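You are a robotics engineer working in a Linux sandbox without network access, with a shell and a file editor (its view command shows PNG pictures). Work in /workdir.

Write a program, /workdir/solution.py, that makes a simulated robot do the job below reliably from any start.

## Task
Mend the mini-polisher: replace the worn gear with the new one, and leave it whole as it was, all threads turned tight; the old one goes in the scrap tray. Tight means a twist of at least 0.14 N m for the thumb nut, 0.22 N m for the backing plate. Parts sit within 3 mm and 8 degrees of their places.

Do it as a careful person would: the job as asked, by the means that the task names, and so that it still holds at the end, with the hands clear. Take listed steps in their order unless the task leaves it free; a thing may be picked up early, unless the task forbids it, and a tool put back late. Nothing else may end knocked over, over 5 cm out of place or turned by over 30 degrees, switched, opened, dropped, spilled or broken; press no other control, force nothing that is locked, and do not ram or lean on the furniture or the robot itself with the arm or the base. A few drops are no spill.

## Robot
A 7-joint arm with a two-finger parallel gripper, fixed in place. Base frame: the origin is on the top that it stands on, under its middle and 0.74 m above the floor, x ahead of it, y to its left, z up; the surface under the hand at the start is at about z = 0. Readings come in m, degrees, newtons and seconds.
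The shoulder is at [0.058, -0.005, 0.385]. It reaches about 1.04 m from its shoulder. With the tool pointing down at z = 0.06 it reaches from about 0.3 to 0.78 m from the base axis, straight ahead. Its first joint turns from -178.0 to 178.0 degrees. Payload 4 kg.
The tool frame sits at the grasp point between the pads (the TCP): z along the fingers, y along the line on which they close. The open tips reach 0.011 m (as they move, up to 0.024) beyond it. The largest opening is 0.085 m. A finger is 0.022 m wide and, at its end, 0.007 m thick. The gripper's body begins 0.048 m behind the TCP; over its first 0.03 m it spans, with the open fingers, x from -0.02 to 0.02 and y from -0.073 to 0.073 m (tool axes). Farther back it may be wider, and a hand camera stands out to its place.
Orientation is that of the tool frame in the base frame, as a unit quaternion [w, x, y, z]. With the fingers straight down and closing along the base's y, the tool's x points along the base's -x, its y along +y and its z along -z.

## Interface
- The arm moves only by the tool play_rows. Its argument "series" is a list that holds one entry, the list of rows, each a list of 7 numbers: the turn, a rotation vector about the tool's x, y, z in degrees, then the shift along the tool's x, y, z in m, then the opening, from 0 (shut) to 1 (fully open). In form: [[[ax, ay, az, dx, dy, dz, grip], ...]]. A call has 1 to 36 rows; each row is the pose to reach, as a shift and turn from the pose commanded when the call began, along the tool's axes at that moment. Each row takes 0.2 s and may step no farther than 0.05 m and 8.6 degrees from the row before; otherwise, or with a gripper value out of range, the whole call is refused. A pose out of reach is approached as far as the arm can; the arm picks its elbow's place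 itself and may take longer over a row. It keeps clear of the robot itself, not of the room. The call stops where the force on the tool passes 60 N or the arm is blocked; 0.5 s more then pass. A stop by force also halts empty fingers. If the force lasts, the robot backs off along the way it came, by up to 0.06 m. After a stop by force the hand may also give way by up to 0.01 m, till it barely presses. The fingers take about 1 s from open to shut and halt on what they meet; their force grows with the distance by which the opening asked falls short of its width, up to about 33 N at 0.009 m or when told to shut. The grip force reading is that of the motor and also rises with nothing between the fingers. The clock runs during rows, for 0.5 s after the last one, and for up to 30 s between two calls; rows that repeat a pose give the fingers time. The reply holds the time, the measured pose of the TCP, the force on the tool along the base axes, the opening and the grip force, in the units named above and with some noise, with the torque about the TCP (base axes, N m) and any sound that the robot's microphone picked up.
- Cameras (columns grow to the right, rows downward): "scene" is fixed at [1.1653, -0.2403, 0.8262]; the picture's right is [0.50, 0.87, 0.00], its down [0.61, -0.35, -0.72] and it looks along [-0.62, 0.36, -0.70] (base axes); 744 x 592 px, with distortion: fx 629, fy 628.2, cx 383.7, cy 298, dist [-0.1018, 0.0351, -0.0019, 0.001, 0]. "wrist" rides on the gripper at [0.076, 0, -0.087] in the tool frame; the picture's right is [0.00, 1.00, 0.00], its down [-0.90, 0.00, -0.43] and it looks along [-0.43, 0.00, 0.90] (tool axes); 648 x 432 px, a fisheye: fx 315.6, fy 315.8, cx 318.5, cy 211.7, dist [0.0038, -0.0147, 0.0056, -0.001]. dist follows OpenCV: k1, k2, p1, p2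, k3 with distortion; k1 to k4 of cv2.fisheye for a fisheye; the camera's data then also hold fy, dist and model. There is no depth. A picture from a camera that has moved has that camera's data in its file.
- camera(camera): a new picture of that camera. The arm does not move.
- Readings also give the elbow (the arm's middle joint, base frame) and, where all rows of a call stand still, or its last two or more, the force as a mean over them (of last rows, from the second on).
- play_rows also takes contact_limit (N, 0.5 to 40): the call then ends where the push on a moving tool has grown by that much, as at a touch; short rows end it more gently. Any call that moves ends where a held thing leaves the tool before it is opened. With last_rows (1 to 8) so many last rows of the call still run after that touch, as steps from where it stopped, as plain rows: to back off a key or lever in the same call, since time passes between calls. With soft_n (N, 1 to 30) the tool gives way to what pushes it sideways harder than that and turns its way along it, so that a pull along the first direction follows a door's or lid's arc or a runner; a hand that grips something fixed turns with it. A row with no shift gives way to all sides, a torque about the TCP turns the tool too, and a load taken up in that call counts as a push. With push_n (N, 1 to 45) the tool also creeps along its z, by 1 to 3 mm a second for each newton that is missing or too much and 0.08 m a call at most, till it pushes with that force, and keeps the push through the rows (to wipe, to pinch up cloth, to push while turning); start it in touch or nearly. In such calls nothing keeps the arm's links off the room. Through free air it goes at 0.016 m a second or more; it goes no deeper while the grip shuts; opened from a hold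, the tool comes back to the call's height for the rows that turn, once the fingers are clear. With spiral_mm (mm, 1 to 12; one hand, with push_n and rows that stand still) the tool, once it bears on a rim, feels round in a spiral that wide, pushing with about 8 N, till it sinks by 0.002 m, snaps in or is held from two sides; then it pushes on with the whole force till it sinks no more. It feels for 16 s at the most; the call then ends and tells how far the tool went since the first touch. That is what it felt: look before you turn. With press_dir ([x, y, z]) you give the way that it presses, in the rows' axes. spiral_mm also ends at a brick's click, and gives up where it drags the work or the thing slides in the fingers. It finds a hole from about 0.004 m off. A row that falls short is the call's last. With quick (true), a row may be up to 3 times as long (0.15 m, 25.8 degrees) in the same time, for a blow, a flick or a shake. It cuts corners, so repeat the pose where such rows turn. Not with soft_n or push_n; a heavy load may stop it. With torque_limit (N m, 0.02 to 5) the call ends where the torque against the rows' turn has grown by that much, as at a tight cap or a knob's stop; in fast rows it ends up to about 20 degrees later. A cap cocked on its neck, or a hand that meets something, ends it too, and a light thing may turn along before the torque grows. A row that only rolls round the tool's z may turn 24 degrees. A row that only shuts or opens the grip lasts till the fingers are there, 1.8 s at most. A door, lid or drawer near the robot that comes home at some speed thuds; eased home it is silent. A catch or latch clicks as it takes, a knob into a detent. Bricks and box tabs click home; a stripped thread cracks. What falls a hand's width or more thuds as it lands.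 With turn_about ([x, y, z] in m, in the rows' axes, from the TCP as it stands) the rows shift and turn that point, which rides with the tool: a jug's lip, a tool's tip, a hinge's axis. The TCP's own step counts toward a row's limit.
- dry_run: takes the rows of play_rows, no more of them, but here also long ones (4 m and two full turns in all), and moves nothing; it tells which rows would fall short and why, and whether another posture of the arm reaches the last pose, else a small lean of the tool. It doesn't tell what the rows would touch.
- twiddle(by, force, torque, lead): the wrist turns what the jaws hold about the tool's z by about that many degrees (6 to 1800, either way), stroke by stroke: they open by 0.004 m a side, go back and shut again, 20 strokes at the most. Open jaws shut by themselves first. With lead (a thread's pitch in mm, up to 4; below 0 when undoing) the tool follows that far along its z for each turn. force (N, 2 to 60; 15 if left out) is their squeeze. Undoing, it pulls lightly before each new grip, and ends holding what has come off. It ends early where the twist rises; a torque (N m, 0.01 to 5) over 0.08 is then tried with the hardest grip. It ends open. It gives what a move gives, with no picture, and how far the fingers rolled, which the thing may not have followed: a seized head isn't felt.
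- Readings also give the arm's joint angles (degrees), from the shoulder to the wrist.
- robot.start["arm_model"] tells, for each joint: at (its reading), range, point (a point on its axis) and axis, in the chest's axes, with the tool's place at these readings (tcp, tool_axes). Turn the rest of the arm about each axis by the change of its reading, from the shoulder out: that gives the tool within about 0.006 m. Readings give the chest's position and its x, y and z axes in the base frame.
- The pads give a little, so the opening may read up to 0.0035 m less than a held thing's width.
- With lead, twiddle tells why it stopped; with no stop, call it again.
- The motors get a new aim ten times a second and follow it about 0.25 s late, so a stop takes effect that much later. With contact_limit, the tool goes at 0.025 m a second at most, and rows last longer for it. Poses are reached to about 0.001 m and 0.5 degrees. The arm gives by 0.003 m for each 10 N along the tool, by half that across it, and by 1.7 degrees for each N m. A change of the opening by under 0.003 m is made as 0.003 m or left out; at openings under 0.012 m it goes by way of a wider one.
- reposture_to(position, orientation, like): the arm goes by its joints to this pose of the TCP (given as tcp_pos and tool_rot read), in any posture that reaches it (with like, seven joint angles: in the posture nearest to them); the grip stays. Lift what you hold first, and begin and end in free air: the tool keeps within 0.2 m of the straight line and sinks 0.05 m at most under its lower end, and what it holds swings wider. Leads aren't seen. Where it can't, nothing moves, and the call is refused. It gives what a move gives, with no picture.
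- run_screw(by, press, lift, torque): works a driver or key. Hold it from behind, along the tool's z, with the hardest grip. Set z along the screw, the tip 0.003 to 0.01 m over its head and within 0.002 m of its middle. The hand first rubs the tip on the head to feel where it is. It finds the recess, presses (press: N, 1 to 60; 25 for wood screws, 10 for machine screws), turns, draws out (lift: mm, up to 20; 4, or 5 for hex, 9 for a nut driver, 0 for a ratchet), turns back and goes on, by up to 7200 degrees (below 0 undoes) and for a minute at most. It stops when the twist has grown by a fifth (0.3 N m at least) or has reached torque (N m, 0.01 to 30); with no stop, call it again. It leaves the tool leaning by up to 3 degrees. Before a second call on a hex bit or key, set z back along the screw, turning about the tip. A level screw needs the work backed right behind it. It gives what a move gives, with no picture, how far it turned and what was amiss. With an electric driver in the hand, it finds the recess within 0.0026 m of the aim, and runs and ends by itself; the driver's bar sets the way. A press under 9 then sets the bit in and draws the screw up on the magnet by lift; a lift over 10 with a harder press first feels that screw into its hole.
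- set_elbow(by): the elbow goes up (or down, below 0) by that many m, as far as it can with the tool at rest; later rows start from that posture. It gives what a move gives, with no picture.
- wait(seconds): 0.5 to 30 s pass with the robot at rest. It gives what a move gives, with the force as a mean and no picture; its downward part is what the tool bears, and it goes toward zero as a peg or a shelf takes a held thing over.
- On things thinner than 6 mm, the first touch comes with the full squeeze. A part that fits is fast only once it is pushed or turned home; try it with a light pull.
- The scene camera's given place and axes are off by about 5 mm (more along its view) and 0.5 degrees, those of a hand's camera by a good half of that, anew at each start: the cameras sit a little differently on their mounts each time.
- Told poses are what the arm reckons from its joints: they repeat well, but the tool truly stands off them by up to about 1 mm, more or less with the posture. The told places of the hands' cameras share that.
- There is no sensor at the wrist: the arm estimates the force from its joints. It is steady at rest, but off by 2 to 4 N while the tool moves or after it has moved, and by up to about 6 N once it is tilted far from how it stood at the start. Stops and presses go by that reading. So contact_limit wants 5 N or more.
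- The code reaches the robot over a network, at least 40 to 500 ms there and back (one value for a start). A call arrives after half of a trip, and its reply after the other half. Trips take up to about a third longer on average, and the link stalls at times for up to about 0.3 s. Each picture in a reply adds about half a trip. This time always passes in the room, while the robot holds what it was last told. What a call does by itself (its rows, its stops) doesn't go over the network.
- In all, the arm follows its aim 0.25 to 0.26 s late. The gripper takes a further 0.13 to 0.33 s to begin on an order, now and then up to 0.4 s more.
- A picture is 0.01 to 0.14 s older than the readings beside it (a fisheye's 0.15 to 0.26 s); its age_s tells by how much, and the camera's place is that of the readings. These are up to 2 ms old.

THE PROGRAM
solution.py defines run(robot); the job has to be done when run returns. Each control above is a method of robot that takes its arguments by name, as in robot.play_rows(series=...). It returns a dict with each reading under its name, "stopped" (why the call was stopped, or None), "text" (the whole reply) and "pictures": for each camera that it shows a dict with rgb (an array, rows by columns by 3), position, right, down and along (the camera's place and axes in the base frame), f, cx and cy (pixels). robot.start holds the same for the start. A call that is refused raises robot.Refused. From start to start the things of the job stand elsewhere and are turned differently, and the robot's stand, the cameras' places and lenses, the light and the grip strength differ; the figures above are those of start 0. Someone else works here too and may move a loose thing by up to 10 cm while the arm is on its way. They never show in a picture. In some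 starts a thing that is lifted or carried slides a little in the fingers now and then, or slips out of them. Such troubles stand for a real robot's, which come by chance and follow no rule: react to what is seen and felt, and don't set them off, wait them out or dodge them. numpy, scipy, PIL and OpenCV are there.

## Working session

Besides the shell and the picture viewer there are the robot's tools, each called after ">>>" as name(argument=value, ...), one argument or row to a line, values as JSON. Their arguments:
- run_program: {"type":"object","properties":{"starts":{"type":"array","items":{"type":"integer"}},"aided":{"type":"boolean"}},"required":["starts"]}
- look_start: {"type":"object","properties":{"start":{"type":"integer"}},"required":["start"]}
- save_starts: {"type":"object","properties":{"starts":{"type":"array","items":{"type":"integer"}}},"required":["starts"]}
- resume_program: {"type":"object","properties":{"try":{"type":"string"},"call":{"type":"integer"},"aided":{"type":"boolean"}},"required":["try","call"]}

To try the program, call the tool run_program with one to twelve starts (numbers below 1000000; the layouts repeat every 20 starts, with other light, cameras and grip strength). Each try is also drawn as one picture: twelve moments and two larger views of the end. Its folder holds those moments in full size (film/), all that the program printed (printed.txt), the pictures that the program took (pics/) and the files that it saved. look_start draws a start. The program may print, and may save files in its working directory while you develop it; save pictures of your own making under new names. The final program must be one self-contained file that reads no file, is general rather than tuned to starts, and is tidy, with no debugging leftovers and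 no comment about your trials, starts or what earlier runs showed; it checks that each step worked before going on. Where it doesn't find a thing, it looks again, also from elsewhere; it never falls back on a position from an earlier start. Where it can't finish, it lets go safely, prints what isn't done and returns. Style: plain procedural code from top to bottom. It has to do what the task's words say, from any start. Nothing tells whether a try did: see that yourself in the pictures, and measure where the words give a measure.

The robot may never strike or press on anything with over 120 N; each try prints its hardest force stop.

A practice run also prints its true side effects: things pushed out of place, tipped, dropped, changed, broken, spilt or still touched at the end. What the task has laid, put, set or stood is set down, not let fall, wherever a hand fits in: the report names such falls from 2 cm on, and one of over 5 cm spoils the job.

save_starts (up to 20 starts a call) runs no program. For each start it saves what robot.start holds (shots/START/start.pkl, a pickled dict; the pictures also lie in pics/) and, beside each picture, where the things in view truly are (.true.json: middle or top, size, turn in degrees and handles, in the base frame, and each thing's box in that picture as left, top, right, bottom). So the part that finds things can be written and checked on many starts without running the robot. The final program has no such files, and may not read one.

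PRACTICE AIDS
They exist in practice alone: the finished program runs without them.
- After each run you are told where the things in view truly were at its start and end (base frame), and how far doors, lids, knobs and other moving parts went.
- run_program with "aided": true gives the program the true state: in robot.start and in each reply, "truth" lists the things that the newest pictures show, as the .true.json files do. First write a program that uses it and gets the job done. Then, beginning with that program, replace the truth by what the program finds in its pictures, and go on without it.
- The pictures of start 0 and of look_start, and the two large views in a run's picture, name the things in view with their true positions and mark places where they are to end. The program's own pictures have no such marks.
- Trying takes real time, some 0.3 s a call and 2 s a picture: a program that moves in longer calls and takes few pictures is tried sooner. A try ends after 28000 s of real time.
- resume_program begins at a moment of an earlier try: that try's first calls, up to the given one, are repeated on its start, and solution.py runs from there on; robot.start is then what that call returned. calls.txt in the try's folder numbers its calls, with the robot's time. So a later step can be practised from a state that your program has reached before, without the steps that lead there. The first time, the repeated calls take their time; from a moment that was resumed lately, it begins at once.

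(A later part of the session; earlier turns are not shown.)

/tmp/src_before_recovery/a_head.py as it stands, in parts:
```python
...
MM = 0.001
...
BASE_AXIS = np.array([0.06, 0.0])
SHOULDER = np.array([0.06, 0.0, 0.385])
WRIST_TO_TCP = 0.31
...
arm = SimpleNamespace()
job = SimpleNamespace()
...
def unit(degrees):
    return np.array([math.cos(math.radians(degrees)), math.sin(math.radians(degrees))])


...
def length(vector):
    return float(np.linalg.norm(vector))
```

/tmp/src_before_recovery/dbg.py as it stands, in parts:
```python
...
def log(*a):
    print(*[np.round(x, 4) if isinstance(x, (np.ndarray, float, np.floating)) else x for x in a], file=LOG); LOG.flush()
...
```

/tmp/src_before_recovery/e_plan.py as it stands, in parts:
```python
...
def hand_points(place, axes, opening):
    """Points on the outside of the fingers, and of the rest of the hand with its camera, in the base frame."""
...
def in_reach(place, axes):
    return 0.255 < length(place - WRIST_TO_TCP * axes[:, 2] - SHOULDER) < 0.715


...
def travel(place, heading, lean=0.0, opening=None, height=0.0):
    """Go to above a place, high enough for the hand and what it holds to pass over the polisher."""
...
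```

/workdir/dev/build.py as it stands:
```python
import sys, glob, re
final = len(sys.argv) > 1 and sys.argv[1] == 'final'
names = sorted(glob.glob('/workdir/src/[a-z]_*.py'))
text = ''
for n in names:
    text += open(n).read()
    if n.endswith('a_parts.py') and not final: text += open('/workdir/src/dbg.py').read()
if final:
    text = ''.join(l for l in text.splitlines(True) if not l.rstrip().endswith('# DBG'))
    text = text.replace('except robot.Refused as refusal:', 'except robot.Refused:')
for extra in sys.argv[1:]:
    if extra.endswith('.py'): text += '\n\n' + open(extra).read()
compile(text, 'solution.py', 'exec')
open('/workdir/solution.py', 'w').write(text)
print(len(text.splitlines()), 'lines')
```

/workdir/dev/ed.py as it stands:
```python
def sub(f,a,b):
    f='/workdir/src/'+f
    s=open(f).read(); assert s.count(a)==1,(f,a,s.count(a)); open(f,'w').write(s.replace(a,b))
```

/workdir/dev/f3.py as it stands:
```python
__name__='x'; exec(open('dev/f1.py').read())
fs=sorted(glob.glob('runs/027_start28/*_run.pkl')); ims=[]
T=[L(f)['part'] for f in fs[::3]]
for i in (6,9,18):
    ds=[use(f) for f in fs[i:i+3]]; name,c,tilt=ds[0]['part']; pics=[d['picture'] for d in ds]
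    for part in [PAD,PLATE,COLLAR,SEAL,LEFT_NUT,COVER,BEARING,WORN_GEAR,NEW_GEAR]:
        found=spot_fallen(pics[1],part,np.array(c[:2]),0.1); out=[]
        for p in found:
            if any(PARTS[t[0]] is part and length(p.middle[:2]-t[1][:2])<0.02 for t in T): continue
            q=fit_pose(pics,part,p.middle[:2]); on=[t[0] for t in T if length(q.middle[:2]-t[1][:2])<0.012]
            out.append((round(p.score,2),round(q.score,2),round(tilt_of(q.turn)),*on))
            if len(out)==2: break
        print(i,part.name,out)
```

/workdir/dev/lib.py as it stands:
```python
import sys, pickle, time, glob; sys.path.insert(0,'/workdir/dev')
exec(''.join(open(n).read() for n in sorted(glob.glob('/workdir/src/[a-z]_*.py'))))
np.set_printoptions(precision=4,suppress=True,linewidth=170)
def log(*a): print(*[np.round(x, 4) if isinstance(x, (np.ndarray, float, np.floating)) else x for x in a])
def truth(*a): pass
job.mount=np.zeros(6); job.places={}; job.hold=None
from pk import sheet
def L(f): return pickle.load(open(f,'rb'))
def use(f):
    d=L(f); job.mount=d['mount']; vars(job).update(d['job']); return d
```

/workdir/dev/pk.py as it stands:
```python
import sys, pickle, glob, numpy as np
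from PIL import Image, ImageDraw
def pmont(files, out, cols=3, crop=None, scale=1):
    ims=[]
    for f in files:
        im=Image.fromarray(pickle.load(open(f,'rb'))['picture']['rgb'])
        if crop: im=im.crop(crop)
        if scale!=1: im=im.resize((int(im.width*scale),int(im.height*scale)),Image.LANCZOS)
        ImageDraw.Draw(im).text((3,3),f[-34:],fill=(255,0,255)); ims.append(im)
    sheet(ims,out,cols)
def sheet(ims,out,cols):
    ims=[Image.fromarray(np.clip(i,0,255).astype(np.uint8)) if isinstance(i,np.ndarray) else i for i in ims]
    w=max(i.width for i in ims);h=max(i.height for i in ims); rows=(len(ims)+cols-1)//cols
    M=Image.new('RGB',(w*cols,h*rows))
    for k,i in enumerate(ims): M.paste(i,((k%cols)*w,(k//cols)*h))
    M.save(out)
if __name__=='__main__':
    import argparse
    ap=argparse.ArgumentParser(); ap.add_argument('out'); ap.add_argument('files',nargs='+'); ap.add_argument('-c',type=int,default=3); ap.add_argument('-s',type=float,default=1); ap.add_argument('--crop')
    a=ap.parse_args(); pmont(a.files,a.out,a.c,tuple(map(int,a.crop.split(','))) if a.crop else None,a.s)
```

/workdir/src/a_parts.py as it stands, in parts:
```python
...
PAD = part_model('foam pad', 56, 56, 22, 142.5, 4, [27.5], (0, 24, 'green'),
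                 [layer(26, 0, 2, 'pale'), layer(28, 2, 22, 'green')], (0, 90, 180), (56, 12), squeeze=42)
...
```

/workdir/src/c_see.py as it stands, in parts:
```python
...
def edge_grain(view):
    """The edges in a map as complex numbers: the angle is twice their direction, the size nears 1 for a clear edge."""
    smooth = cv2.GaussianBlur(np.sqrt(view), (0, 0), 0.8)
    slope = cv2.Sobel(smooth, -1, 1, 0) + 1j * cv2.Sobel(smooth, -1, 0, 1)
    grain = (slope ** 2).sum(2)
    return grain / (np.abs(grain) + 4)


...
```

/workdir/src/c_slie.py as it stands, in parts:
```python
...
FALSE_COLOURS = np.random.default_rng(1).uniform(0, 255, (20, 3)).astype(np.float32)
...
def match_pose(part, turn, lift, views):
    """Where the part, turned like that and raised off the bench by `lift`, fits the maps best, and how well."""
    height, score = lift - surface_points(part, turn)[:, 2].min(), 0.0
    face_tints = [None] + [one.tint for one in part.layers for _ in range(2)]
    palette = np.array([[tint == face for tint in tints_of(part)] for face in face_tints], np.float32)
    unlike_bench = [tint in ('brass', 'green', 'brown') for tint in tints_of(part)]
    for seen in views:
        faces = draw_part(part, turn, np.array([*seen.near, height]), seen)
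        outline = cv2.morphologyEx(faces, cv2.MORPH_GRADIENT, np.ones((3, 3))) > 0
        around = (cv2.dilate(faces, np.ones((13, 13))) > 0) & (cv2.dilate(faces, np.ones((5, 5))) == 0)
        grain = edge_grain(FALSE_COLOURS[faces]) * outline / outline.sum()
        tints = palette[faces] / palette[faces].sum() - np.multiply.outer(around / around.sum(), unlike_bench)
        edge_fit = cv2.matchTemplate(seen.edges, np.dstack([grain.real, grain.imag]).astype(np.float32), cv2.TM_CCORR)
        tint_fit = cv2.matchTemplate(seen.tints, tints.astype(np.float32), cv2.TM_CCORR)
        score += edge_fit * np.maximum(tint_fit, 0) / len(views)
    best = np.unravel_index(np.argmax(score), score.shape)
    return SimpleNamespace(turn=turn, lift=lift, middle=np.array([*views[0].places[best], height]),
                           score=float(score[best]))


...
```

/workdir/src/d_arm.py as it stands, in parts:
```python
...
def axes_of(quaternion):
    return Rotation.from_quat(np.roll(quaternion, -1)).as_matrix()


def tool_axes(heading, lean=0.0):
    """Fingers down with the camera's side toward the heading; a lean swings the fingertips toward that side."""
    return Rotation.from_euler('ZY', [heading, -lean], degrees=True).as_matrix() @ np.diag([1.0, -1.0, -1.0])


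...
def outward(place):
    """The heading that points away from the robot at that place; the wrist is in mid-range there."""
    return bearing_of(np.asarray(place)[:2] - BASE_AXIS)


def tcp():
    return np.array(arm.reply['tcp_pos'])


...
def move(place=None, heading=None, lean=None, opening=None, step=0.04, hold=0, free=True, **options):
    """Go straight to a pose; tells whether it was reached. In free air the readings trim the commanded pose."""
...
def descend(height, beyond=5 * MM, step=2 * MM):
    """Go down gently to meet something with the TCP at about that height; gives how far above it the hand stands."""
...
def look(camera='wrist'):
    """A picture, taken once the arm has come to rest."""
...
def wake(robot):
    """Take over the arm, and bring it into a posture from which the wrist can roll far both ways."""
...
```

```bash
cd /workdir; python3 - <<'E'
exec(open('/workdir/dev/ed.py').read())
sub('c_slie.py','''        grain = edge_grain(FALSE_COLOURS[faces]) * outline / outline.sum()
''','''        grain = edge_grain(FALSE_COLOURS[faces]) * outline
        grain -= grain[outline].mean() * outline  # so that one straight edge cannot pass for a long shape
        grain /= np.sum(np.abs(grain) ** 2)
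''')
E
cat dev/lay.py; python3 dev/lay.py 2>&1 | head -50; cat truth_list.txt | head -40 | cut -c1-220
```

```text
import json, pickle, numpy as np, math
def things(i):
    T={}
    for cam in ('scene','wrist'):
        d=json.load(open(f'shots/{i}/pics/000_{cam}.true.json'))
        d=d if isinstance(d,list) else d.get('things',d)
        for t in d: T.setdefault(t['name'],t)
    return T
if __name__=='__main__':
  for i in range(20):
    T=things(i); s=pickle.load(open(f'shots/{i}/start.pkl','rb'))
    c=np.array(T['foam pad']['centre'][:2]); h=T['foam pad']['yaw']; a=math.radians(h); R=np.array([[math.cos(a),math.sin(a)],[-math.sin(a),math.cos(a)]])
    f=lambda p:np.round(R@(np.array(p[:2])-c),3)
    L=T.get('leaflet',dict(centre=[9,9],yaw=0,size=0)); g=T.get('new gear')
    tr=T['scrap tray']; trp=tr.get('top',tr.get('centre'))
    print(i,'c',c,'h',h,'J1',f([0.06,0]),'gear',f(g['centre']) if g else None,'r %.2f'%np.hypot(g['centre'][0]-.06,g['centre'][1]) if g else '','leaf',f(L['centre']),L['yaw']-h,L['size'],'tray',f(trp),'r %.2f'%np.hypot(trp[0]-.06,trp[1]), np.round(s['joint angles']), np.round(s['tcp_pos'],2))
0 c [0.49 0.14] h 0.0 J1 [-0.43 -0.14] gear [-0.177  0.121] r 0.36 leaf [0.096 0.269] 2.0 [0.42, 0.193, 0.265] tray [0.365 0.07 ] r 0.82 [-22.  25. -61.  93.  22.  76. 138.] [0.44 0.14 0.38]
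1 c [0.39 0.24] h 0.0 J1 [-0.33 -0.24] gear [0.194 0.201] r 0.68 leaf [8.61 8.76] 0.0 0 tray [0.365 0.07 ] r 0.76 [ -5.  32. -43.  73.  21.  83. 144.] [0.52 0.17 0.4 ]
2 c [0.39 0.29] h 0.0 J1 [-0.33 -0.29] gear [-0.029  0.106] r 0.50 leaf [-0.016  0.271] 4.0 [0.42, 0.193, 0.265] tray [0.365 0.07 ] r 0.78 [ 30.  26. -11.  74.   5.  80. 140.] [0.46 0.29 0.4 ]
3 c [0.49 0.19] h 0.0 J1 [-0.43 -0.19] gear [-0.181 -0.218] r 0.25 leaf [-0.003  0.295] 3.0 [0.42, 0.193, 0.265] tray [0.365 0.07 ] r 0.84 [ 60.  16.  -4.  81.   1.  83. 116.] [0.25 0.38 0.44]
4 c [0.49 0.09] h 0.0 J1 [-0.43 -0.09] gear [-0.101 -0.109] r 0.33 leaf [0.003 0.261] 0.0 [0.42, 0.193, 0.265] tray [0.365 0.07 ] r 0.81 [-20.  28. -50.  86.  21.  76. 149.] [0.49 0.09 0.38]
5 c [ 0.19 -0.49] h -90.0 J1 [-0.49 -0.13] gear [-0.227 -0.114] r 0.26 leaf [-0.075  0.264] -6.0 [0.42, 0.193, 0.265] tray [0.365 0.07 ] r 0.88 [ -16.   24.   28.   79.  -11.   80. -136.] [ 0.45 -0.26  0.4 ]
6 c [ 0.14 -0.44] h -90.0 J1 [-0.44 -0.08] gear [-0.196 -0.002] r 0.26 leaf [0.029 0.247] -3.0 [0.42, 0.193, 0.265] tray [0.365 0.07 ] r 0.82 [ -56.   18.    3.   91.   -1.   72. -120.] [ 0.28 -0.36  0.38]
7 c [0.39 0.19] h 0.0 J1 [-0.33 -0.19] gear [ 0.008 -0.129] r 0.34 leaf [0.054 0.247] 20.0 [0.42, 0.193, 0.265] tray [0.365 0.07 ] r 0.74 [ 15.  15. -27.  82.   7.  84. 138.] [0.39 0.24 0.45]
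8 c [0.34 0.29] h 0.0 J1 [-0.28 -0.29] gear [-0.027  0.157] r 0.51 leaf [8.66 8.71] 0.0 0 tray [0.365 0.07 ] r 0.74 [-13.  34. -55.  73.  27.  86. 142.] [0.53 0.14 0.41]
9 c [0.39 0.19] h 0.0 J1 [-0.33 -0.19] gear [-0.214  0.064] r 0.28 leaf [0.106 0.332] -7.0 [0.42, 0.193, 0.265] tray [0.365 0.07 ] r 0.74 [ 65.  20.  -6.  92.   2.  68. 109.] [0.21 0.41 0.36]
10 c [0.44 0.19] h 0.0 J1 [-0.38 -0.19] gear [-0.218  0.013] r 0.26 leaf [8.56 8.81] 0.0 0 tray [0.365 0.07 ] r 0.79 [-30.  25. -65.  88.  22.  82. 143.] [0.45 0.1  0.42]
11 c [0.44 0.29] h 0.0 J1 [-0.38 -0.29] gear [-0.2   -0.056] r 0.30 leaf [8.56 8.71] 0.0 0 tray [0.365 0.07 ] r 0.83 [118. -43.  76.  98.  41.  94. 136.] [ 0.42 -0.02  0.41]
12 c [0.39 0.29] h 0.0 J1 [-0.33 -0.29] gear [-0.224 -0.076] r 0.24 leaf [0.005 0.294] 10.0 [0.42, 0.193, 0.265] tray [0.365 0.07 ] r 0.78 [ 65.  17.  -4.  81.   1.  82. 112.] [0.23 0.4  0.43]
13 c [0.39 0.29] h 0.0 J1 [-0.33 -0.29] gear [-0.119  0.033] r 0.39 leaf [-0.116  0.258] -10.0 [0.42, 0.193, 0.265] tray [0.365 0.07 ] r 0.78 [ 74.  19.  -4.  87.   1.  74. 102.] [0.16 0.43 0.38]
14 c [ 0.445 -0.035] h -45.0 J1 [-0.297 -0.247] gear [-0.189 -0.004] r 0.27 leaf [-0.035  0.227] 16.0 [0.42, 0.193, 0.265] tray [0.366 0.07 ] r 0.73 [-28.  26. -63.  93.  23.  76. 142.] [0.45 0.1  0.38]
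15 c [0.49 0.29] h 0.0 J1 [-0.43 -0.29] gear [-0.262  0.048] r 0.38 leaf [8.51 8.71] 0.0 0 tray [0.365 0.07 ] r 0.87 [  1.  26. -38.  72.  16.  87. 143.] [0.49 0.19 0.44]
16 c [0.44 0.09] h 0.0 J1 [-0.38 -0.09] gear [-0.243  0.111] r 0.24 leaf [8.56 8.91] 0.0 0 tray [0.365 0.07 ] r 0.76 [ -17.   27.   25.   82.  -12.   73. -138.] [ 0.47 -0.26  0.36]
17 c [ 0.41  -0.212] h -45.0 J1 [-0.397 -0.098] gear [-0.053 -0.149] r 0.35 leaf [-0.44  12.588] 45.0 0 tray [0.366 0.07 ] r 0.78 [ -73.   20.    4.   88.   -1.   72. -102.] [ 0.17 -0.43  0.37]
18 c [0.49 0.24] h 0.0 J1 [-0.43 -0.24] gear [-0.105  0.01 ] r 0.41 leaf [-0.114  0.293] 3.0 [0.42, 0.193, 0.265] tray [0.365 0.07 ] r 0.85 [ 51.  19.  -5.  86.   2.  76. 124.] [0.31 0.36 0.4 ]
19 c [0.39 0.24] h 0.0 J1 [-0.33 -0.24] gear [-0.106  0.084] r 0.39 leaf [-0.109  0.313] 9.0 [0.42, 0.193, 0.265] tray [0.365 0.07 ] r 0.76 [ 57.  16.  -4.  84.   1.  80. 119.] [0.27 0.37 0.42]
== 0 [0.4392, 0.1353, 0.3834] [0.0, -0.001, 1.0, 0.001] [-22.4, 25.0, -61.0, 92.7, 22.4, 75.6, 138.2] [ 1.1653 -0.2403  0.8262] [-0.0, -0.0, 0.3849]
    ('new gear', (0.313, 0.261, 0.011)) [0.051, 0.051, 0.022] 82.0 [0.0, 0.022] ['sb', 'wb']
    ('gear cover', (0.49, 0.14, 0.087)) [0.058, 0.113, 0.024] 0.0 [0.075, 0.099] ['sb', 'wb']
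    ('grease seal', (0.49, 0.14, 0.103)) [0.027, 0.027, 0.008] 0.0 [0.099, 0.107] ['sb', 'w']
    ('dust collar', (0.49, 0.14, 0.113)) [0.032, 0.032, 0.012] 0.0 [0.107, 0.119] ['sb', 'w']
    ('foam pad', (0.49, 0.14, 0.154)) [0.056, 0.056, 0.022] 0.0 [0.143, 0.165] ['sb', 'wb']
    ('thumb nut', (0.49, 0.094, 0.096)) [0.022, 0.022, 0.026] 0.0 [0.083, 0.109] ['sb', 'wb']
    ('thumb nut', (0.49, 0.186, 0.096)) [0.022, 0.022, 0.026] 0.0 [0.083, 0.109] ['sb', 'wb']
    ('backing plate', (0.49, 0.14, 0.13)) [0.05, 0.05, 0.023] 0.0 [0.119, 0.142] ['sb', 'w']
    ('scrap tray', (0.855, 0.21, 0.004)) [0.124, 0.104] 0.0 None ['s', 'w']
    ('leaflet', (0.586, 0.409, 0.133)) [0.42, 0.193, 0.265] 2.0 [0.0, 0.265] ['sb', 'wb']
== 1 [0.5227, 0.167, 0.4017] [0.0, 0.0, 1.0, 0.0] [-4.6, 31.6, -43.1, 72.9, 21.1, 83.3, 143.5] [1.0635 0.0583 0.8706] [-0.0, 0.0002, 0.3848]
    ('new gear', (0.584, 0.441, 0.011)) [0.051, 0.051, 0.022] -116.0 [0.0, 0.022] ['sb', 'wb']
    ('gear cover', (0.39, 0.24, 0.087)) [0.058, 0.113, 0.024] 0.0 [0.075, 0.099] ['sb', 'wb']
    ('grease seal', (0.39, 0.24, 0.103)) [0.027, 0.027, 0.008] 0.0 [0.099, 0.107] ['sb', 'w']
    ('dust collar', (0.39, 0.24, 0.113)) [0.032, 0.032, 0.012] 0.0 [0.107, 0.119] ['sb', 'w']
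    ('foam pad', (0.39, 0.24, 0.154)) [0.056, 0.056, 0.022] 0.0 [0.143, 0.165] ['sb', 'wb']
    ('thumb nut', (0.39, 0.194, 0.096)) [0.022, 0.022, 0.026] 0.0 [0.083, 0.109] ['sb', 'wb']
    ('thumb nut', (0.39, 0.286, 0.096)) [0.022, 0.022, 0.026] 0.0 [0.083, 0.109] ['sb', 'wb']
    ('backing plate', (0.39, 0.24, 0.13)) [0.05, 0.05, 0.023] 0.0 [0.119, 0.142] ['sb', 'w']
    ('scrap tray', (0.755, 0.31, 0.004)) [0.124, 0.104] 0.0 None ['s', 'w']
== 2 [0.4569, 0.2946, 0.4001] [0.0, -0.001, 1.0, 0.0] [29.8, 26.5, -10.9, 73.6, 4.9, 80.3, 139.6] [ 1.5135 -0.1198  0.8325] [0.0002, -0.0, 0.385]
    ('new gear', (0.361, 0.396, 0.011)) [0.051, 0.051, 0.022] -33.0 [0.0, 0.022] ['sb', 'wb']
    ('gear cover', (0.39, 0.29, 0.087)) [0.058, 0.113, 0.024] 0.0 [0.075, 0.099] ['sb', 'wb']
    ('grease seal', (0.39, 0.29, 0.103)) [0.027, 0.027, 0.008] 0.0 [0.099, 0.107] ['sb', 'w']
    ('dust collar', (0.39, 0.29, 0.113)) [0.032, 0.032, 0.012] 0.0 [0.107, 0.119] ['sb', 'w']
    ('foam pad', (0.39, 0.29, 0.154)) [0.056, 0.056, 0.022] 0.0 [0.143, 0.165] ['sb', 'wb']
    ('thumb nut', (0.39, 0.244, 0.096)) [0.022, 0.022, 0.026] 0.0 [0.083, 0.109] ['sb', 'wb']
    ('thumb nut', (0.39, 0.336, 0.096)) [0.022, 0.022, 0.026] 0.0 [0.083, 0.109] ['sb', 'wb']
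    ('backing plate', (0.39, 0.29, 0.13)) [0.05, 0.05, 0.023] 0.0 [0.119, 0.142] ['sb', 'w']
    ('scrap tray', (0.755, 0.36, 0.004)) [0.124, 0.104] 0.0 None ['s', 'w']
    ('leaflet', (0.374, 0.561, 0.133)) [0.42, 0.193, 0.265] 4.0 [0.0, 0.265] ['sb', 'wb']
== 3 [0.2537, 0.3832, 0.4386] [0.0, 0.0, 1.0, 0.0] [59.9, 16.4, -4.3, 81.1, 1.2, 82.6, 115.9] [ 1.233  -0.2412  0.8677] [-0.0001, 0.0, 0.3849]
    ('new gear', (0.309, -0.028, 0.011)) [0.051, 0.051, 0.022] -80.0 [0.0, 0.022] ['sb', 'wb']
    ('gear cover', (0.49, 0.19, 0.087)) [0.058, 0.113, 0.024] 0.0 [0.075, 0.099] ['sb', 'wb']
    ('grease seal', (0.49, 0.19, 0.103)) [0.027, 0.027, 0.008] 0.0 [0.099, 0.107] ['sb', 'w']
    ('dust collar', (0.49, 0.19, 0.113)) [0.032, 0.032, 0.012] 0.0 [0.107, 0.119] ['sb', 'w']
    ('foam pad', (0.49, 0.19, 0.154)) [0.056, 0.056, 0.022] 0.0 [0.143, 0.165] ['sb', 'w']
    ('thumb nut', (0.49, 0.144, 0.096)) [0.022, 0.022, 0.026] 0.0 [0.083, 0.109] ['sb', 'w']
    ('thumb nut', (0.49, 0.236, 0.096)) [0.022, 0.022, 0.026] 0.0 [0.083, 0.109] ['sb', 'wb']
```

```bash
cd /workdir; python3 dev/f3.py | grep -E "seal|bearing|collar|pad"; python3 dev/f1.py; ls shots | head -30 | tr '\n' ' '; ls shots/0 shots/0/pics
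```

```text
6 foam pad [(0.3, 0.34, 180, 'gear cover'), (0.27, 0.39, 55, 'foam pad')]
6 dust collar [(0.23, 0.1, 128), (0.22, 0.11, 102)]
6 grease seal [(0.47, 0.22, 102), (0.42, 0.4, 0, 'ball bearing')]
6 ball bearing [(0.45, 0.22, 102), (0.27, 0.18, 94)]
9 foam pad [(0.14, 0.12, 164, 'grease seal'), (0.14, 0.06, 138)]
9 dust collar [(0.36, 0.18, 90), (0.24, 0.15, 102)]
9 grease seal [(0.43, 0.17, 90), (0.38, 0.16, 86)]
9 gear cover [(0.18, 0.16, 0), (0.18, 0.14, 0, 'grease seal')]
9 ball bearing [(0.4, 0.17, 90), (0.35, 0.35, 8, 'grease seal')]
18 foam pad [(0.16, 0.06, 168), (0.15, 0.1, 94)]
18 dust collar [(0.28, 0.14, 78), (0.18, 0.09, 78)]
18 grease seal [(0.37, 0.23, 13), (0.31, 0.11, 78)]
18 left thumb nut [(0.04, 0.05, 21, 'grease seal')]
18 ball bearing [(0.35, 0.38, 6, 'grease seal'), (0.31, 0.15, 86)]
new gear [0.609, 0.078, 0.011] 0 -> [0.6098 0.0782 0.0126] 0 0.0015 0.35 2.1
ball bearing [0.559, 0.148, 0.005] 0 -> [0.5598 0.1482 0.0048] 2 0.0 0.73 2.0
gear cover [0.542, 0.19, 0.012] 0 -> [0.542  0.1902 0.0121] 0 0.0 0.59 6.2
grease seal [0.326, 0.148, 0.004] 0 -> [0.326  0.1482 0.0041] 0 0.0 0.86 1.4
dust collar [0.62, 0.173, 0.006] 180 -> [0.62   0.1732 0.0061] 0 0.0 0.87 1.5
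foam pad [0.548, 0.038, 0.011] 0 -> [0.548  0.0382 0.011 ] 0 0.0 0.71 2.9
thumb nut [0.406, 0.103, 0.01] 77 -> [0.406  0.1032 0.0106] 79 0.0 0.6 1.3
thumb nut [0.362, 0.165, 0.011] 90 -> [0.3628 0.1652 0.0117] 93 0.0 0.52 1.3
backing plate [0.701, 0.011, 0.015] 48 -> [0.7018 0.0104 0.0182] 50 0.0 0.48 2.9
worn gear [0.634, 0.027, 0.011] 0 -> [0.6348 0.0264 0.0111] 0 0.0 0.45 2.1
0 1 10 11 12 13 14 15 16 17 18 19 2 3 4 5 6 7 8 9 shots/0:
pics
start.pkl

shots/0/pics:
000_scene.json
000_scene.png
000_scene.true.json
000_wrist.json
000_wrist.png
000_wrist.true.json
```

```bash
cd /workdir; cat > /tmp/dry.py <<'E'
def run(robot):
    job.mount, job.hold, job.places, job.stack_top = np.zeros(6), None, {}, PAD.seat + PAD.height
    wake(robot)
    first=True
    for radius in (0.32,0.42,0.52,0.62,0.70):
        p=BASE_AXIS+radius*unit(-10)
        travel(p,outward(p),height=0.3)
        for lean in (62,45,-30,-45,-58):
            out=''
            for rel in range(-150,151,30):
                H=outward(p)+rel
                poses=[(np.array([*p,0.3]),outward(p)+rel/2,0),(np.array([*p,0.2]),H,0),(np.array([*p,0.18]),H,lean),(np.array([*p,0.03]),H,lean)]
                rows=[[*map(float,Rotation.from_matrix(arm.axes.T @ tool_axes(h,l)).as_rotvec(degrees=True)),*map(float,(q-arm.place)@arm.axes),0.5] for q,h,l in poses]
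                try: r=robot.dry_run(series=[rows]); t=r['text']
                except robot.Refused as e: t='REF '+str(e)
                if first: print(r); first=False
                log(radius,lean,rel,in_reach(poses[-1][0],tool_axes(H,lean)),'%.3f'%length(poses[-1][0]-WRIST_TO_TCP*tool_axes(H,lean)[:,2]-SHOULDER),t.replace('\n',' / ')[:330])
E
python3 dev/build.py /tmp/dry.py
```

```text
1318 lines
```

>>> run_program(
  starts=[9],
  aided=true,
)

```text
start 9: the program ran to its end; ended at 40 s after 281 calls; force stops 0; side effects: none; picture: runs/028_start9/film.png
truly, at the start (base frame, m): new gear middle [0.176, 0.254, 0.011], turned 81.0 degrees; gear cover middle [0.39, 0.19, 0.087], turned 0.0 degrees; grease seal middle [0.39, 0.19, 0.103], turned 0.0 degrees; dust collar middle [0.39, 0.19, 0.113], turned 0.0 degrees; foam pad middle [0.39, 0.19, 0.154], turned 0.0 degrees; thumb nut middle [0.39, 0.144, 0.096], turned 0.0 degrees; thumb nut middle [0.39, 0.236, 0.096], turned 0.0 degrees; backing plate middle [0.39, 0.19, 0.13], turned 0.0 degrees; scrap tray top [0.755, 0.26, 0.004], turned 0.0 degrees; leaflet middle [0.496, 0.522, 0.133], turned -7.0 degrees
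truly, at the end (base frame, m): new gear middle [0.176, 0.254, 0.011], turned 81.0 degrees; gear cover middle [0.39, 0.19, 0.087], turned 0.0 degrees; grease seal middle [0.39, 0.19, 0.103], turned 0.0 degrees; dust collar middle [0.39, 0.19, 0.113], turned 0.0 degrees; foam pad middle [0.39, 0.19, 0.154], turned 0.0 degrees; thumb nut middle [0.39, 0.144, 0.096], turned 0.0 degrees; thumb nut middle [0.39, 0.236, 0.096], turned 0.0 degrees; backing plate middle [0.39, 0.19, 0.13], turned 0.0 degrees; scrap tray top [0.755, 0.26, 0.004], turned 0.0 degrees
{'stopped': None, 'text': 'every row is in reach', 'every row is in reach': '', 'truth': [{'name': 'new gear', 'centre': [0.176, 0.254, 0.011], 'size': [0.051, 0.051, 0.022], 'yaw': 81.0, 'tilt': 0, 'foot_top_z': [0.0, 0.022]}, {'name': 'gear cover', 'centre': [0.39, 0.19, 0.087], 'size': [0.058, 0.113, 0.024], 'yaw': 0.0, 'tilt': 0, 'foot_top_z': [0.075, 0.099]}, {'name': 'grease seal', 'centre': [0.39, 0.19, 0.103], 'size': [0.027, 0.027, 0.008], 'yaw': 0.0, 'tilt': 0, 'foot_top_z': [0.099, 0.107]}, {'name': 'dust collar', 'centre': [0.39, 0.19, 0.113], 'size': [0.032, 0.032, 0.012], 'yaw': 0.0, 'tilt': 0, 'foot_top_z': [0.107, 0.119]}, {'name': 'foam pad', 'centre': [0.39, 0.19, 0.154], 'size': [0.056, 0.056, 0.022], 'yaw': 0.0, 'tilt': 0, 'foot_top_z': [0.143, 0.165]}, {'name': 'thumb nut', 'centre': [0.39, 0.144, 0.096], 'size': [0.022, 0.022, 0.026], 'yaw': 0.0, 'tilt': 0, 'foot_top_z': [0.083, 0.109]}, {'name': 'thumb nut', 'centre': [0.39, 0.236, 0.096], 'size': [0.022, 0.022, 0.026], 'yaw': 0.0, 'tilt': 0, 'foot_top_z': [0.083, 0.109]}, {'name': 'backing plate', 'centre': [0.39, 0.19, 0.13], 'size': [0.05, 0.05, 0.023], 'yaw': 0.0, 'tilt': 0, 'foot_top_z': [0.119, 0.142]}, {'name': 'scrap tray', 'top': [0.755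, 0.26, 0.004], 'size': [0.124, 0.104], 'yaw': 0.0}], 'pictures': {}}
```

```bash
cd /workdir; grep -v "^#" runs/028_start9/log.txt | python3 -c "
import sys,collections,re
T=collections.defaultdict(list); ex={}
for l in sys.stdin:
    p=l.split(None,5)
    if len(p)<6: continue
    ok='every row' in p[5]
    rows=re.findall(r'row (\d)',p[5])
    T[p[0],p[1]].append(('  ok ' if ok else ' r'+(rows[0] if rows else '?')+'  ')+('T' if p[3]=='True' else 'f')+p[4][1:4])
    if not ok: ex.setdefault(re.sub(r'[-\d.]+','N',p[5]),l)
for k,v in T.items(): print(k[0].ljust(4),k[1].rjust(3),''.join(v))
for v in list(ex.values())[:12]: print(v)
"
```

```text
0.32  62   ok T.61  ok T.55  ok T.47  ok T.36 r3  T.26 r3  f.21 r3  T.26  ok T.36  ok T.47  ok T.55  ok T.61
0.32  45   ok T.53  ok T.48  ok T.41  ok T.31 r3  f.21 r3  f.16 r3  f.21  ok T.31  ok T.41  ok T.48  ok T.53
0.32 -30  r3  f.21  ok T.29  ok T.36  ok T.42  ok T.46  ok T.48  ok T.46  ok T.42  ok T.36  ok T.29 r3  f.21
0.32 -45  r3  f.21  ok T.31  ok T.41  ok T.48  ok T.53  ok T.55  ok T.53  ok T.48  ok T.41  ok T.31 r3  f.21
0.32 -58  r3  f.24  ok T.35  ok T.45  ok T.54  ok T.59  ok T.61  ok T.59  ok T.54  ok T.45  ok T.35 r3  f.24
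0.42  62   ok T.70  ok T.64  ok T.54  ok T.42  ok T.31 r3  T.25  ok T.31  ok T.42  ok T.54  ok T.64  ok T.70
0.42  45   ok T.63  ok T.57  ok T.49  ok T.38  ok T.28 r3  f.24  ok T.28  ok T.38  ok T.49  ok T.57  ok T.63
0.42 -30   ok T.30  ok T.37  ok T.45  ok T.52  ok T.56  ok T.58  ok T.56  ok T.52  ok T.45  ok T.37  ok T.30
0.42 -45   ok T.28  ok T.38  ok T.49  ok T.57  ok T.63  ok T.65  ok T.63  ok T.57  ok T.49  ok T.38  ok T.28
0.42 -58   ok T.30  ok T.41  ok T.53  ok T.62  ok T.68  ok T.70  ok T.68  ok T.62  ok T.53  ok T.41  ok T.30
0.52  62  r3  f.79  ok f.72  ok T.62  ok T.49  ok T.37  ok T.32  ok T.37  ok T.49  ok T.62  ok f.72 r3  f.79
0.52  45   ok f.73  ok T.67  ok T.58  ok T.47  ok T.37  ok T.33  ok T.37  ok T.47  ok T.58  ok T.67  ok f.73
0.52 -30   ok T.40  ok T.47  ok T.54  ok T.61  ok T.66  ok T.68  ok T.66  ok T.61  ok T.54  ok T.47  ok T.40
0.52 -45   ok T.37  ok T.47  ok T.58  ok T.67  ok f.73 r3  f.75  ok f.73  ok T.67  ok T.58  ok T.47  ok T.37
0.52 -58   ok T.37  ok T.48  ok T.61  ok f.71 r3  f.78 r3  f.80 r3  f.78  ok f.71  ok T.61  ok T.48  ok T.37
0.62  62  r3  f.89 r3  f.82  ok T.70  ok T.57  ok T.45  ok T.40  ok T.45  ok T.57  ok T.70 r3  f.82 r3  f.89
0.62  45  r3  f.82 r3  f.76  ok T.67  ok T.56  ok T.46  ok T.42  ok T.46  ok T.56  ok T.67 r3  f.76 r3  f.82
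0.62 -30   ok T.49  ok T.56  ok T.64  ok f.71 r3  f.76 r3  f.78 r3  f.76  ok f.71  ok T.64  ok T.56  ok T.49
0.62 -45   ok T.46  ok T.56  ok T.67 r3  f.76 r3  f.82 r3  f.85 r3  f.82 r3  f.76  ok T.67  ok T.56  ok T.46
0.62 -58   ok T.45  ok T.57  ok T.70 r3  f.80 r3  f.87 r3  f.90 r3  f.87 r3  f.80  ok T.70  ok T.57  ok T.45
0.7   62  r3  f.97 r3  f.89 r3  f.78  ok T.64  ok T.52  ok T.47  ok T.52  ok T.64 r3  f.78 r3  f.89 r3  f.97
0.7   45  r3  f.90 r3  f.84 r4  f.74  ok T.63  ok T.53  ok T.50  ok T.53  ok T.63 r4  f.74 r3  f.84 r3  f.90
0.7  -30   ok T.57  ok T.64  ok f.72 r3  f.79 r3  f.84 r3  f.85 r3  f.84 r3  f.79  ok f.72  ok T.64  ok T.57
0.7  -45   ok T.53  ok T.63 r4  f.74 r3  f.84 r3  f.90 r3  f.92 r3  f.90 r3  f.84 r4  f.74  ok T.63  ok T.53
0.7  -58   ok T.52  ok T.64 r3  f.77 r3  f.88 r3  f.95 r3  f.98 r3  f.95 r3  f.88 r3  f.77  ok T.64  ok T.52
0.32 62 -30 True 0.264 would fall short: row 3, 4 (row 3: joint 4 at its end (1 is at the shoulder); short by 0.013 m and 41.0 degrees; another posture of the arm reaches the last pose)

0.32 62 0 False 0.215 would fall short: row 3, 4 (row 3: joint 4 at its end (1 is at the shoulder); short by 0.014 m and 44.0 degrees; no clear posture reaches the last pose from here; it does with the tool turned by [14.0, -2.0, 26.0] degrees about the base axes)

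0.62 62 -150 False 0.893 would fall short: row 3, 4 (row 3: joint 6 at its end (1 is at the shoulder); short by 0.012 m and 49.0 degrees; no clear posture reaches the last pose from here)

0.62 62 -120 False 0.820 would fall short: row 3, 4 (row 3: joint 4, 6 at its end (1 is at the shoulder); short by 0.007 m and 25.0 degrees; no clear posture reaches the last pose from here; it does with the tool turned by [10.0, -21.0, 19.0] degrees about the base axes)

0.62 62 150 False 0.893 would fall short: row 3, 4 (row 3: joint 4, 6 at its end (1 is at the shoulder); short by 0.012 m and 49.0 degrees; no clear posture reaches the last pose from here)

0.62 45 120 False 0.766 would fall short: row 3, 4 (row 3: the arm is stretched; short by 0.003 m and 7.0 degrees; no clear posture reaches the last pose from here; it does with the tool turned by [7.0, -20.0, -21.0] degrees about the base axes)

0.7 45 -90 False 0.746 would fall short: row 4 (row 4: joint 4 at its end (1 is at the shoulder); short by 0.04 m and 0.0 degrees; no clear posture reaches the last pose from here; it does with the tool turned by [-2.0, -10.0, 11.0] degrees about the base axes)
```

```bash
cd /workdir; cat > /tmp/lean.py <<'E'
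def run(robot):
    job.mount, job.hold, job.places, job.stack_top = np.zeros(6), None, {}, PAD.seat + PAD.height
    wake(robot)
    p=np.array([0.55,-0.08])
    travel(p,outward(p),height=0.25,opening=0.03)
    for H,leans in ((0,(62,70,78,86)),(150,(-40,-50,-60,-75))):
        move([*p,0.25],lean=0); travel(p,outward(p)+H,height=0.25)
        for lean in leans:
            move([*p,0.13],lean=lean)
            move([*p,0.1 if lean<0 else 0.06])
            descend(0.0,beyond=0,step=3*MM)
            f,b=hand_points(tcp(),axes_of(arm.reply['tool_rot']),0.03)
            log('LEAN',lean,tcp(),'fingers',f[:,2].min(),'body',b[:,2].min(),arm.reply['force'],arm.reply['wrist_torque'])
            look('scene')
            move([*p,0.13])
E
python3 dev/build.py /tmp/lean.py
```

```text
1316 lines
```

>>> run_program(
  starts=[9],
  aided=true,
)

```text
start 9: the program ran to its end; ended at 120 s after 80 calls; force stops 0; side effects: none; picture: runs/029_start9/film.png
truly, at the start (base frame, m): new gear middle [0.176, 0.254, 0.011], turned 81.0 degrees; gear cover middle [0.39, 0.19, 0.087], turned 0.0 degrees; grease seal middle [0.39, 0.19, 0.103], turned 0.0 degrees; dust collar middle [0.39, 0.19, 0.113], turned 0.0 degrees; foam pad middle [0.39, 0.19, 0.154], turned 0.0 degrees; thumb nut middle [0.39, 0.144, 0.096], turned 0.0 degrees; thumb nut middle [0.39, 0.236, 0.096], turned 0.0 degrees; backing plate middle [0.39, 0.19, 0.13], turned 0.0 degrees; scrap tray top [0.755, 0.26, 0.004], turned 0.0 degrees; leaflet middle [0.496, 0.522, 0.133], turned -7.0 degrees
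truly, at the end (base frame, m): new gear middle [0.176, 0.254, 0.011], turned 81.0 degrees; gear cover middle [0.39, 0.19, 0.087], turned 0.0 degrees; grease seal middle [0.39, 0.19, 0.103], turned 0.0 degrees; dust collar middle [0.39, 0.19, 0.113], turned 0.0 degrees; foam pad middle [0.39, 0.19, 0.154], turned 0.0 degrees; thumb nut middle [0.39, 0.144, 0.096], turned 0.0 degrees; thumb nut middle [0.39, 0.236, 0.096], turned 0.0 degrees; backing plate middle [0.39, 0.19, 0.13], turned 0.0 degrees; scrap tray top [0.755, 0.26, 0.004], turned 0.0 degrees; scrap tray middle [0.755, 0.26, 0.015], turned 0.0 degrees
```

```bash
cd /workdir; grep -E "LEAN|descend" runs/029_start9/log.txt | cut -c1-220; python3 dev/pk.py /tmp/m.png runs/029_start9/*.pkl -c 4 -s 0.62
```

```text
#7 move<descend t 17.6 p [0.5504, -0.0809, 0.0213] a -9.4 F [-2.6, -1.9, 1.1] Tz 0.09 w 0.0307 gf 0.1 J [-25, -15, 22] stopped in row 15: the force on the tool changed by as much as was asked; the commanded pose now lies
#8 move<descend t 18.8 p [0.5505, -0.0809, 0.0212] a -9.4 F [-3.78, -1.91, 4.59] Tz 0.1 w 0.0307 gf 0.2 J [-26, -15, 22] 
#9 move<descend t 19.6 p [0.5498, -0.0805, 0.0214] a -9.3 F [-3.1, -2.1, 1.7] Tz 0.11 w 0.0307 gf 0.1 J [-25, -15, 22] 
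LEAN 62 [ 0.5498 -0.0805  0.0214] fingers 0.0004 body 0.0218 [-3.1, -2.1, 1.7] [0.21, -0.11, 0.11]
#15 move<descend t 27.7 p [0.5506, -0.0802, 0.0219] a -9.2 F [-1.5, -0.8, 1.9] Tz -0.15 w 0.0307 gf 0.2 J [-24, -12, 21] stopped in row 15: the force on the tool changed by as much as was asked; the commanded pose now li
#16 move<descend t 28.9 p [0.5506, -0.0805, 0.0211] a -9.2 F [-1.44, -0.68, 5.45] Tz -0.07 w 0.0307 gf 0.0 J [-24, -12, 21] 
#17 move<descend t 29.6 p [0.5499, -0.0812, 0.0212] a -9.3 F [-1.5, -1.3, 3.7] Tz -0.01 w 0.0307 gf 0.1 J [-24, -12, 21] 
LEAN 70 [ 0.5499 -0.0812  0.0212] fingers 0.0026 body 0.0086 [-1.5, -1.3, 3.7] [0.16, 0.28, -0.01]
#23 move<descend t 37.0 p [0.5499, -0.0803, 0.0349] a -9.1 F [-2.8, -2.2, 0.9] Tz 0.08 w 0.0307 gf 0.0 J [-45, -26, 51] stopped in row 10: the force on the tool changed by as much as was asked; the commanded pose now lie
#24 move<descend t 38.1 p [0.5501, -0.0803, 0.0339] a -9.2 F [-3.73, -1.95, 5.65] Tz 0.1 w 0.0307 gf 0.0 J [-45, -26, 51] 
#25 move<descend t 38.9 p [0.5499, -0.0802, 0.0343] a -9.2 F [-3.2, -2.5, 3.4] Tz 0.17 w 0.0307 gf 0.0 J [-45, -26, 52] 
LEAN 78 [ 0.5499 -0.0802  0.0343] fingers 0.0185 body 0.0084 [-3.2, -2.5, 3.4] [0.24, 0.17, 0.17]
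#31 move<descend t 45.4 p [0.5505, -0.0807, 0.0471] a -9.2 F [-2.6, -1.4, 2.4] Tz 0.0 w 0.0307 gf 0.0 J [-52, -29, 60] stopped in row 7: the force on the tool changed by as much as was asked; the commanded pose now lies 
#32 move<descend t 46.6 p [0.5506, -0.0809, 0.0464] a -9.3 F [-2.44, -1.31, 6.64] Tz 0.0 w 0.0307 gf 0.1 J [-52, -29, 60] 
#33 move<descend t 47.4 p [0.5497, -0.0805, 0.0467] a -9.2 F [-2.8, -1.9, 4.0] Tz 0.1 w 0.0307 gf 0.0 J [-52, -29, 60] 
LEAN 86 [ 0.5497 -0.0805  0.0467] fingers 0.0339 body 0.0082 [-2.8, -1.9, 4.0] [0.08, 0.4, 0.1]
#43 move<descend t 64.9 p [0.5484, -0.0814, 0.0664] a 43.8 F [1.5, 1.7, -1.2] Tz 0.02 w 0.0307 gf 0.0 J [-42, -89, 175] 
#44 move<descend t 68.7 p [0.5479, -0.0808, 0.0251] a 43.8 F [0.2, 0.9, 0.3] Tz 0.01 w 0.0307 gf 0.2 J [-42, -81, 175] stopped in row 16: the force on the tool changed by as much as was asked; the commanded pose now lies
#45 move<descend t 69.9 p [0.548, -0.0808, 0.0251] a 43.8 F [-0.57, 0.83, 3.41] Tz 0.03 w 0.0307 gf 0.8 J [-42, -81, 175] 
#46 move<descend t 70.7 p [0.548, -0.0807, 0.0251] a 43.8 F [0.6, 1.0, 0.0] Tz 0.0 w 0.0307 gf 0.1 J [-42, -81, 175] 
LEAN -40 [ 0.548  -0.0807  0.0251] fingers 0.0003 body 0.0673 [0.6, 1.0, 0.0] [-0.15, 0.1, 0.0]
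#52 move<descend t 79.8 p [0.5498, -0.0821, 0.0391] a 43.0 F [-0.7, 0.0, -1.1] Tz 0.05 w 0.0307 gf 0.1 J [-40, -80, 175] 
#53 move<descend t 80.9 p [0.55, -0.0822, 0.0357] a 43.0 F [-0.79, 0.39, -0.87] Tz -0.04 w 0.0307 gf 0.0 J [-40, -81, 175] 
#54 move<descend t 82.8 p [0.5493, -0.0823, 0.0254] a 43.0 F [0.3, 0.1, -1.5] Tz 0.02 w 0.0307 gf 0.3 J [-40, -81, 175] stopped in row 6: the force on the tool changed by as much as was asked; the commanded pose now lies
#55 move<descend t 84.0 p [0.5495, -0.0823, 0.0254] a 43.1 F [-1.5, 0.18, 3.66] Tz 0.03 w 0.0307 gf 0.6 J [-40, -81, 175] 
#56 move<descend t 84.8 p [0.5494, -0.0823, 0.0255] a 43.0 F [0.5, 0.1, -1.7] Tz 0.01 w 0.0307 gf 0.1 J [-40, -81, 175] 
LEAN -50 [ 0.5494 -0.0823  0.0255] fingers 0.0004 body 0.0667 [0.5, 0.1, -1.7] [-0.18, 0.23, 0.01]
#62 move<descend t 94.2 p [0.5496, -0.0803, 0.0357] a 42.2 F [1.3, 1.4, -2.8] Tz 0.06 w 0.0307 gf 0.0 J [-35, -84, 175] 
#63 move<descend t 95.9 p [0.5497, -0.0799, 0.0262] a 42.2 F [0.6, 2.3, -1.2] Tz 0.0 w 0.0307 gf 0.1 J [-35, -82, 175] stopped in row 6: the force on the tool changed by as much as was asked; the commanded pose now lies 
#64 move<descend t 97.1 p [0.5496, -0.08, 0.0261] a 42.2 F [0.45, 3.64, 1.9] Tz -0.04 w 0.0307 gf 0.8 J [-34, -80, 176] 
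#65 move<descend t 98.7 p [0.5495, -0.08, 0.0262] a 42.2 F [0.0, 2.3, -1.4] Tz 0.08 w 0.0307 gf 0.0 J [-34, -80, 176] 
LEAN -60 [ 0.5495 -0.08    0.0262] fingers 0.0004 body 0.0636 [0.0, 2.3, -1.4] [-0.41, 0.04, 0.08]
#71 move<descend t 104.9 p [0.5484, -0.079, 0.1008] a 41.7 F [-0.8, 1.2, -2.1] Tz 0.1 w 0.0307 gf 0.1 J [-31, -98, 175] 
#72 move<descend t 106.1 p [0.5483, -0.0785, 0.0979] a 41.7 F [-1.44, 1.5, -2.6] Tz 0.13 w 0.0307 gf 0.1 J [-32, -95, 175] 
#73 move<descend t 110.5 p [0.5472, -0.0802, 0.0447] a 41.2 F [-1.5, 2.6, -1.5] Tz 0.11 w 0.0307 gf 0.1 J [-32, -80, 175] 
#74 move<descend t 111.7 p [0.5472, -0.081, 0.0418] a 41.2 F [-1.44, 1.07, -1.05] Tz 0.08 w 0.0307 gf 0.1 J [-32, -86, 176] 
#75 move<descend t 113.9 p [0.5475, -0.0823, 0.0265] a 40.6 F [-1.7, 0.7, -1.6] Tz 0.02 w 0.0307 gf 0.0 J [-32, -79, 176] stopped in row 8: the force on the tool changed by as much as was asked; the commanded pose now li
#76 move<descend t 115.1 p [0.5473, -0.0822, 0.0264] a 40.6 F [-1.12, 0.08, 1.8] Tz 0.01 w 0.0307 gf 1.1 J [-32, -79, 175] 
#77 move<descend t 116.6 p [0.5482, -0.0799, 0.0266] a 40.6 F [-0.6, 0.5, -2.0] Tz -0.03 w 0.0307 gf 0.0 J [-32, -80, 176] 
LEAN -75 [ 0.5482 -0.0799  0.0266] fingers 0.0005 body 0.0616 [-0.6, 0.5, -2.0] [-0.3, -0.08, -0.03]
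```

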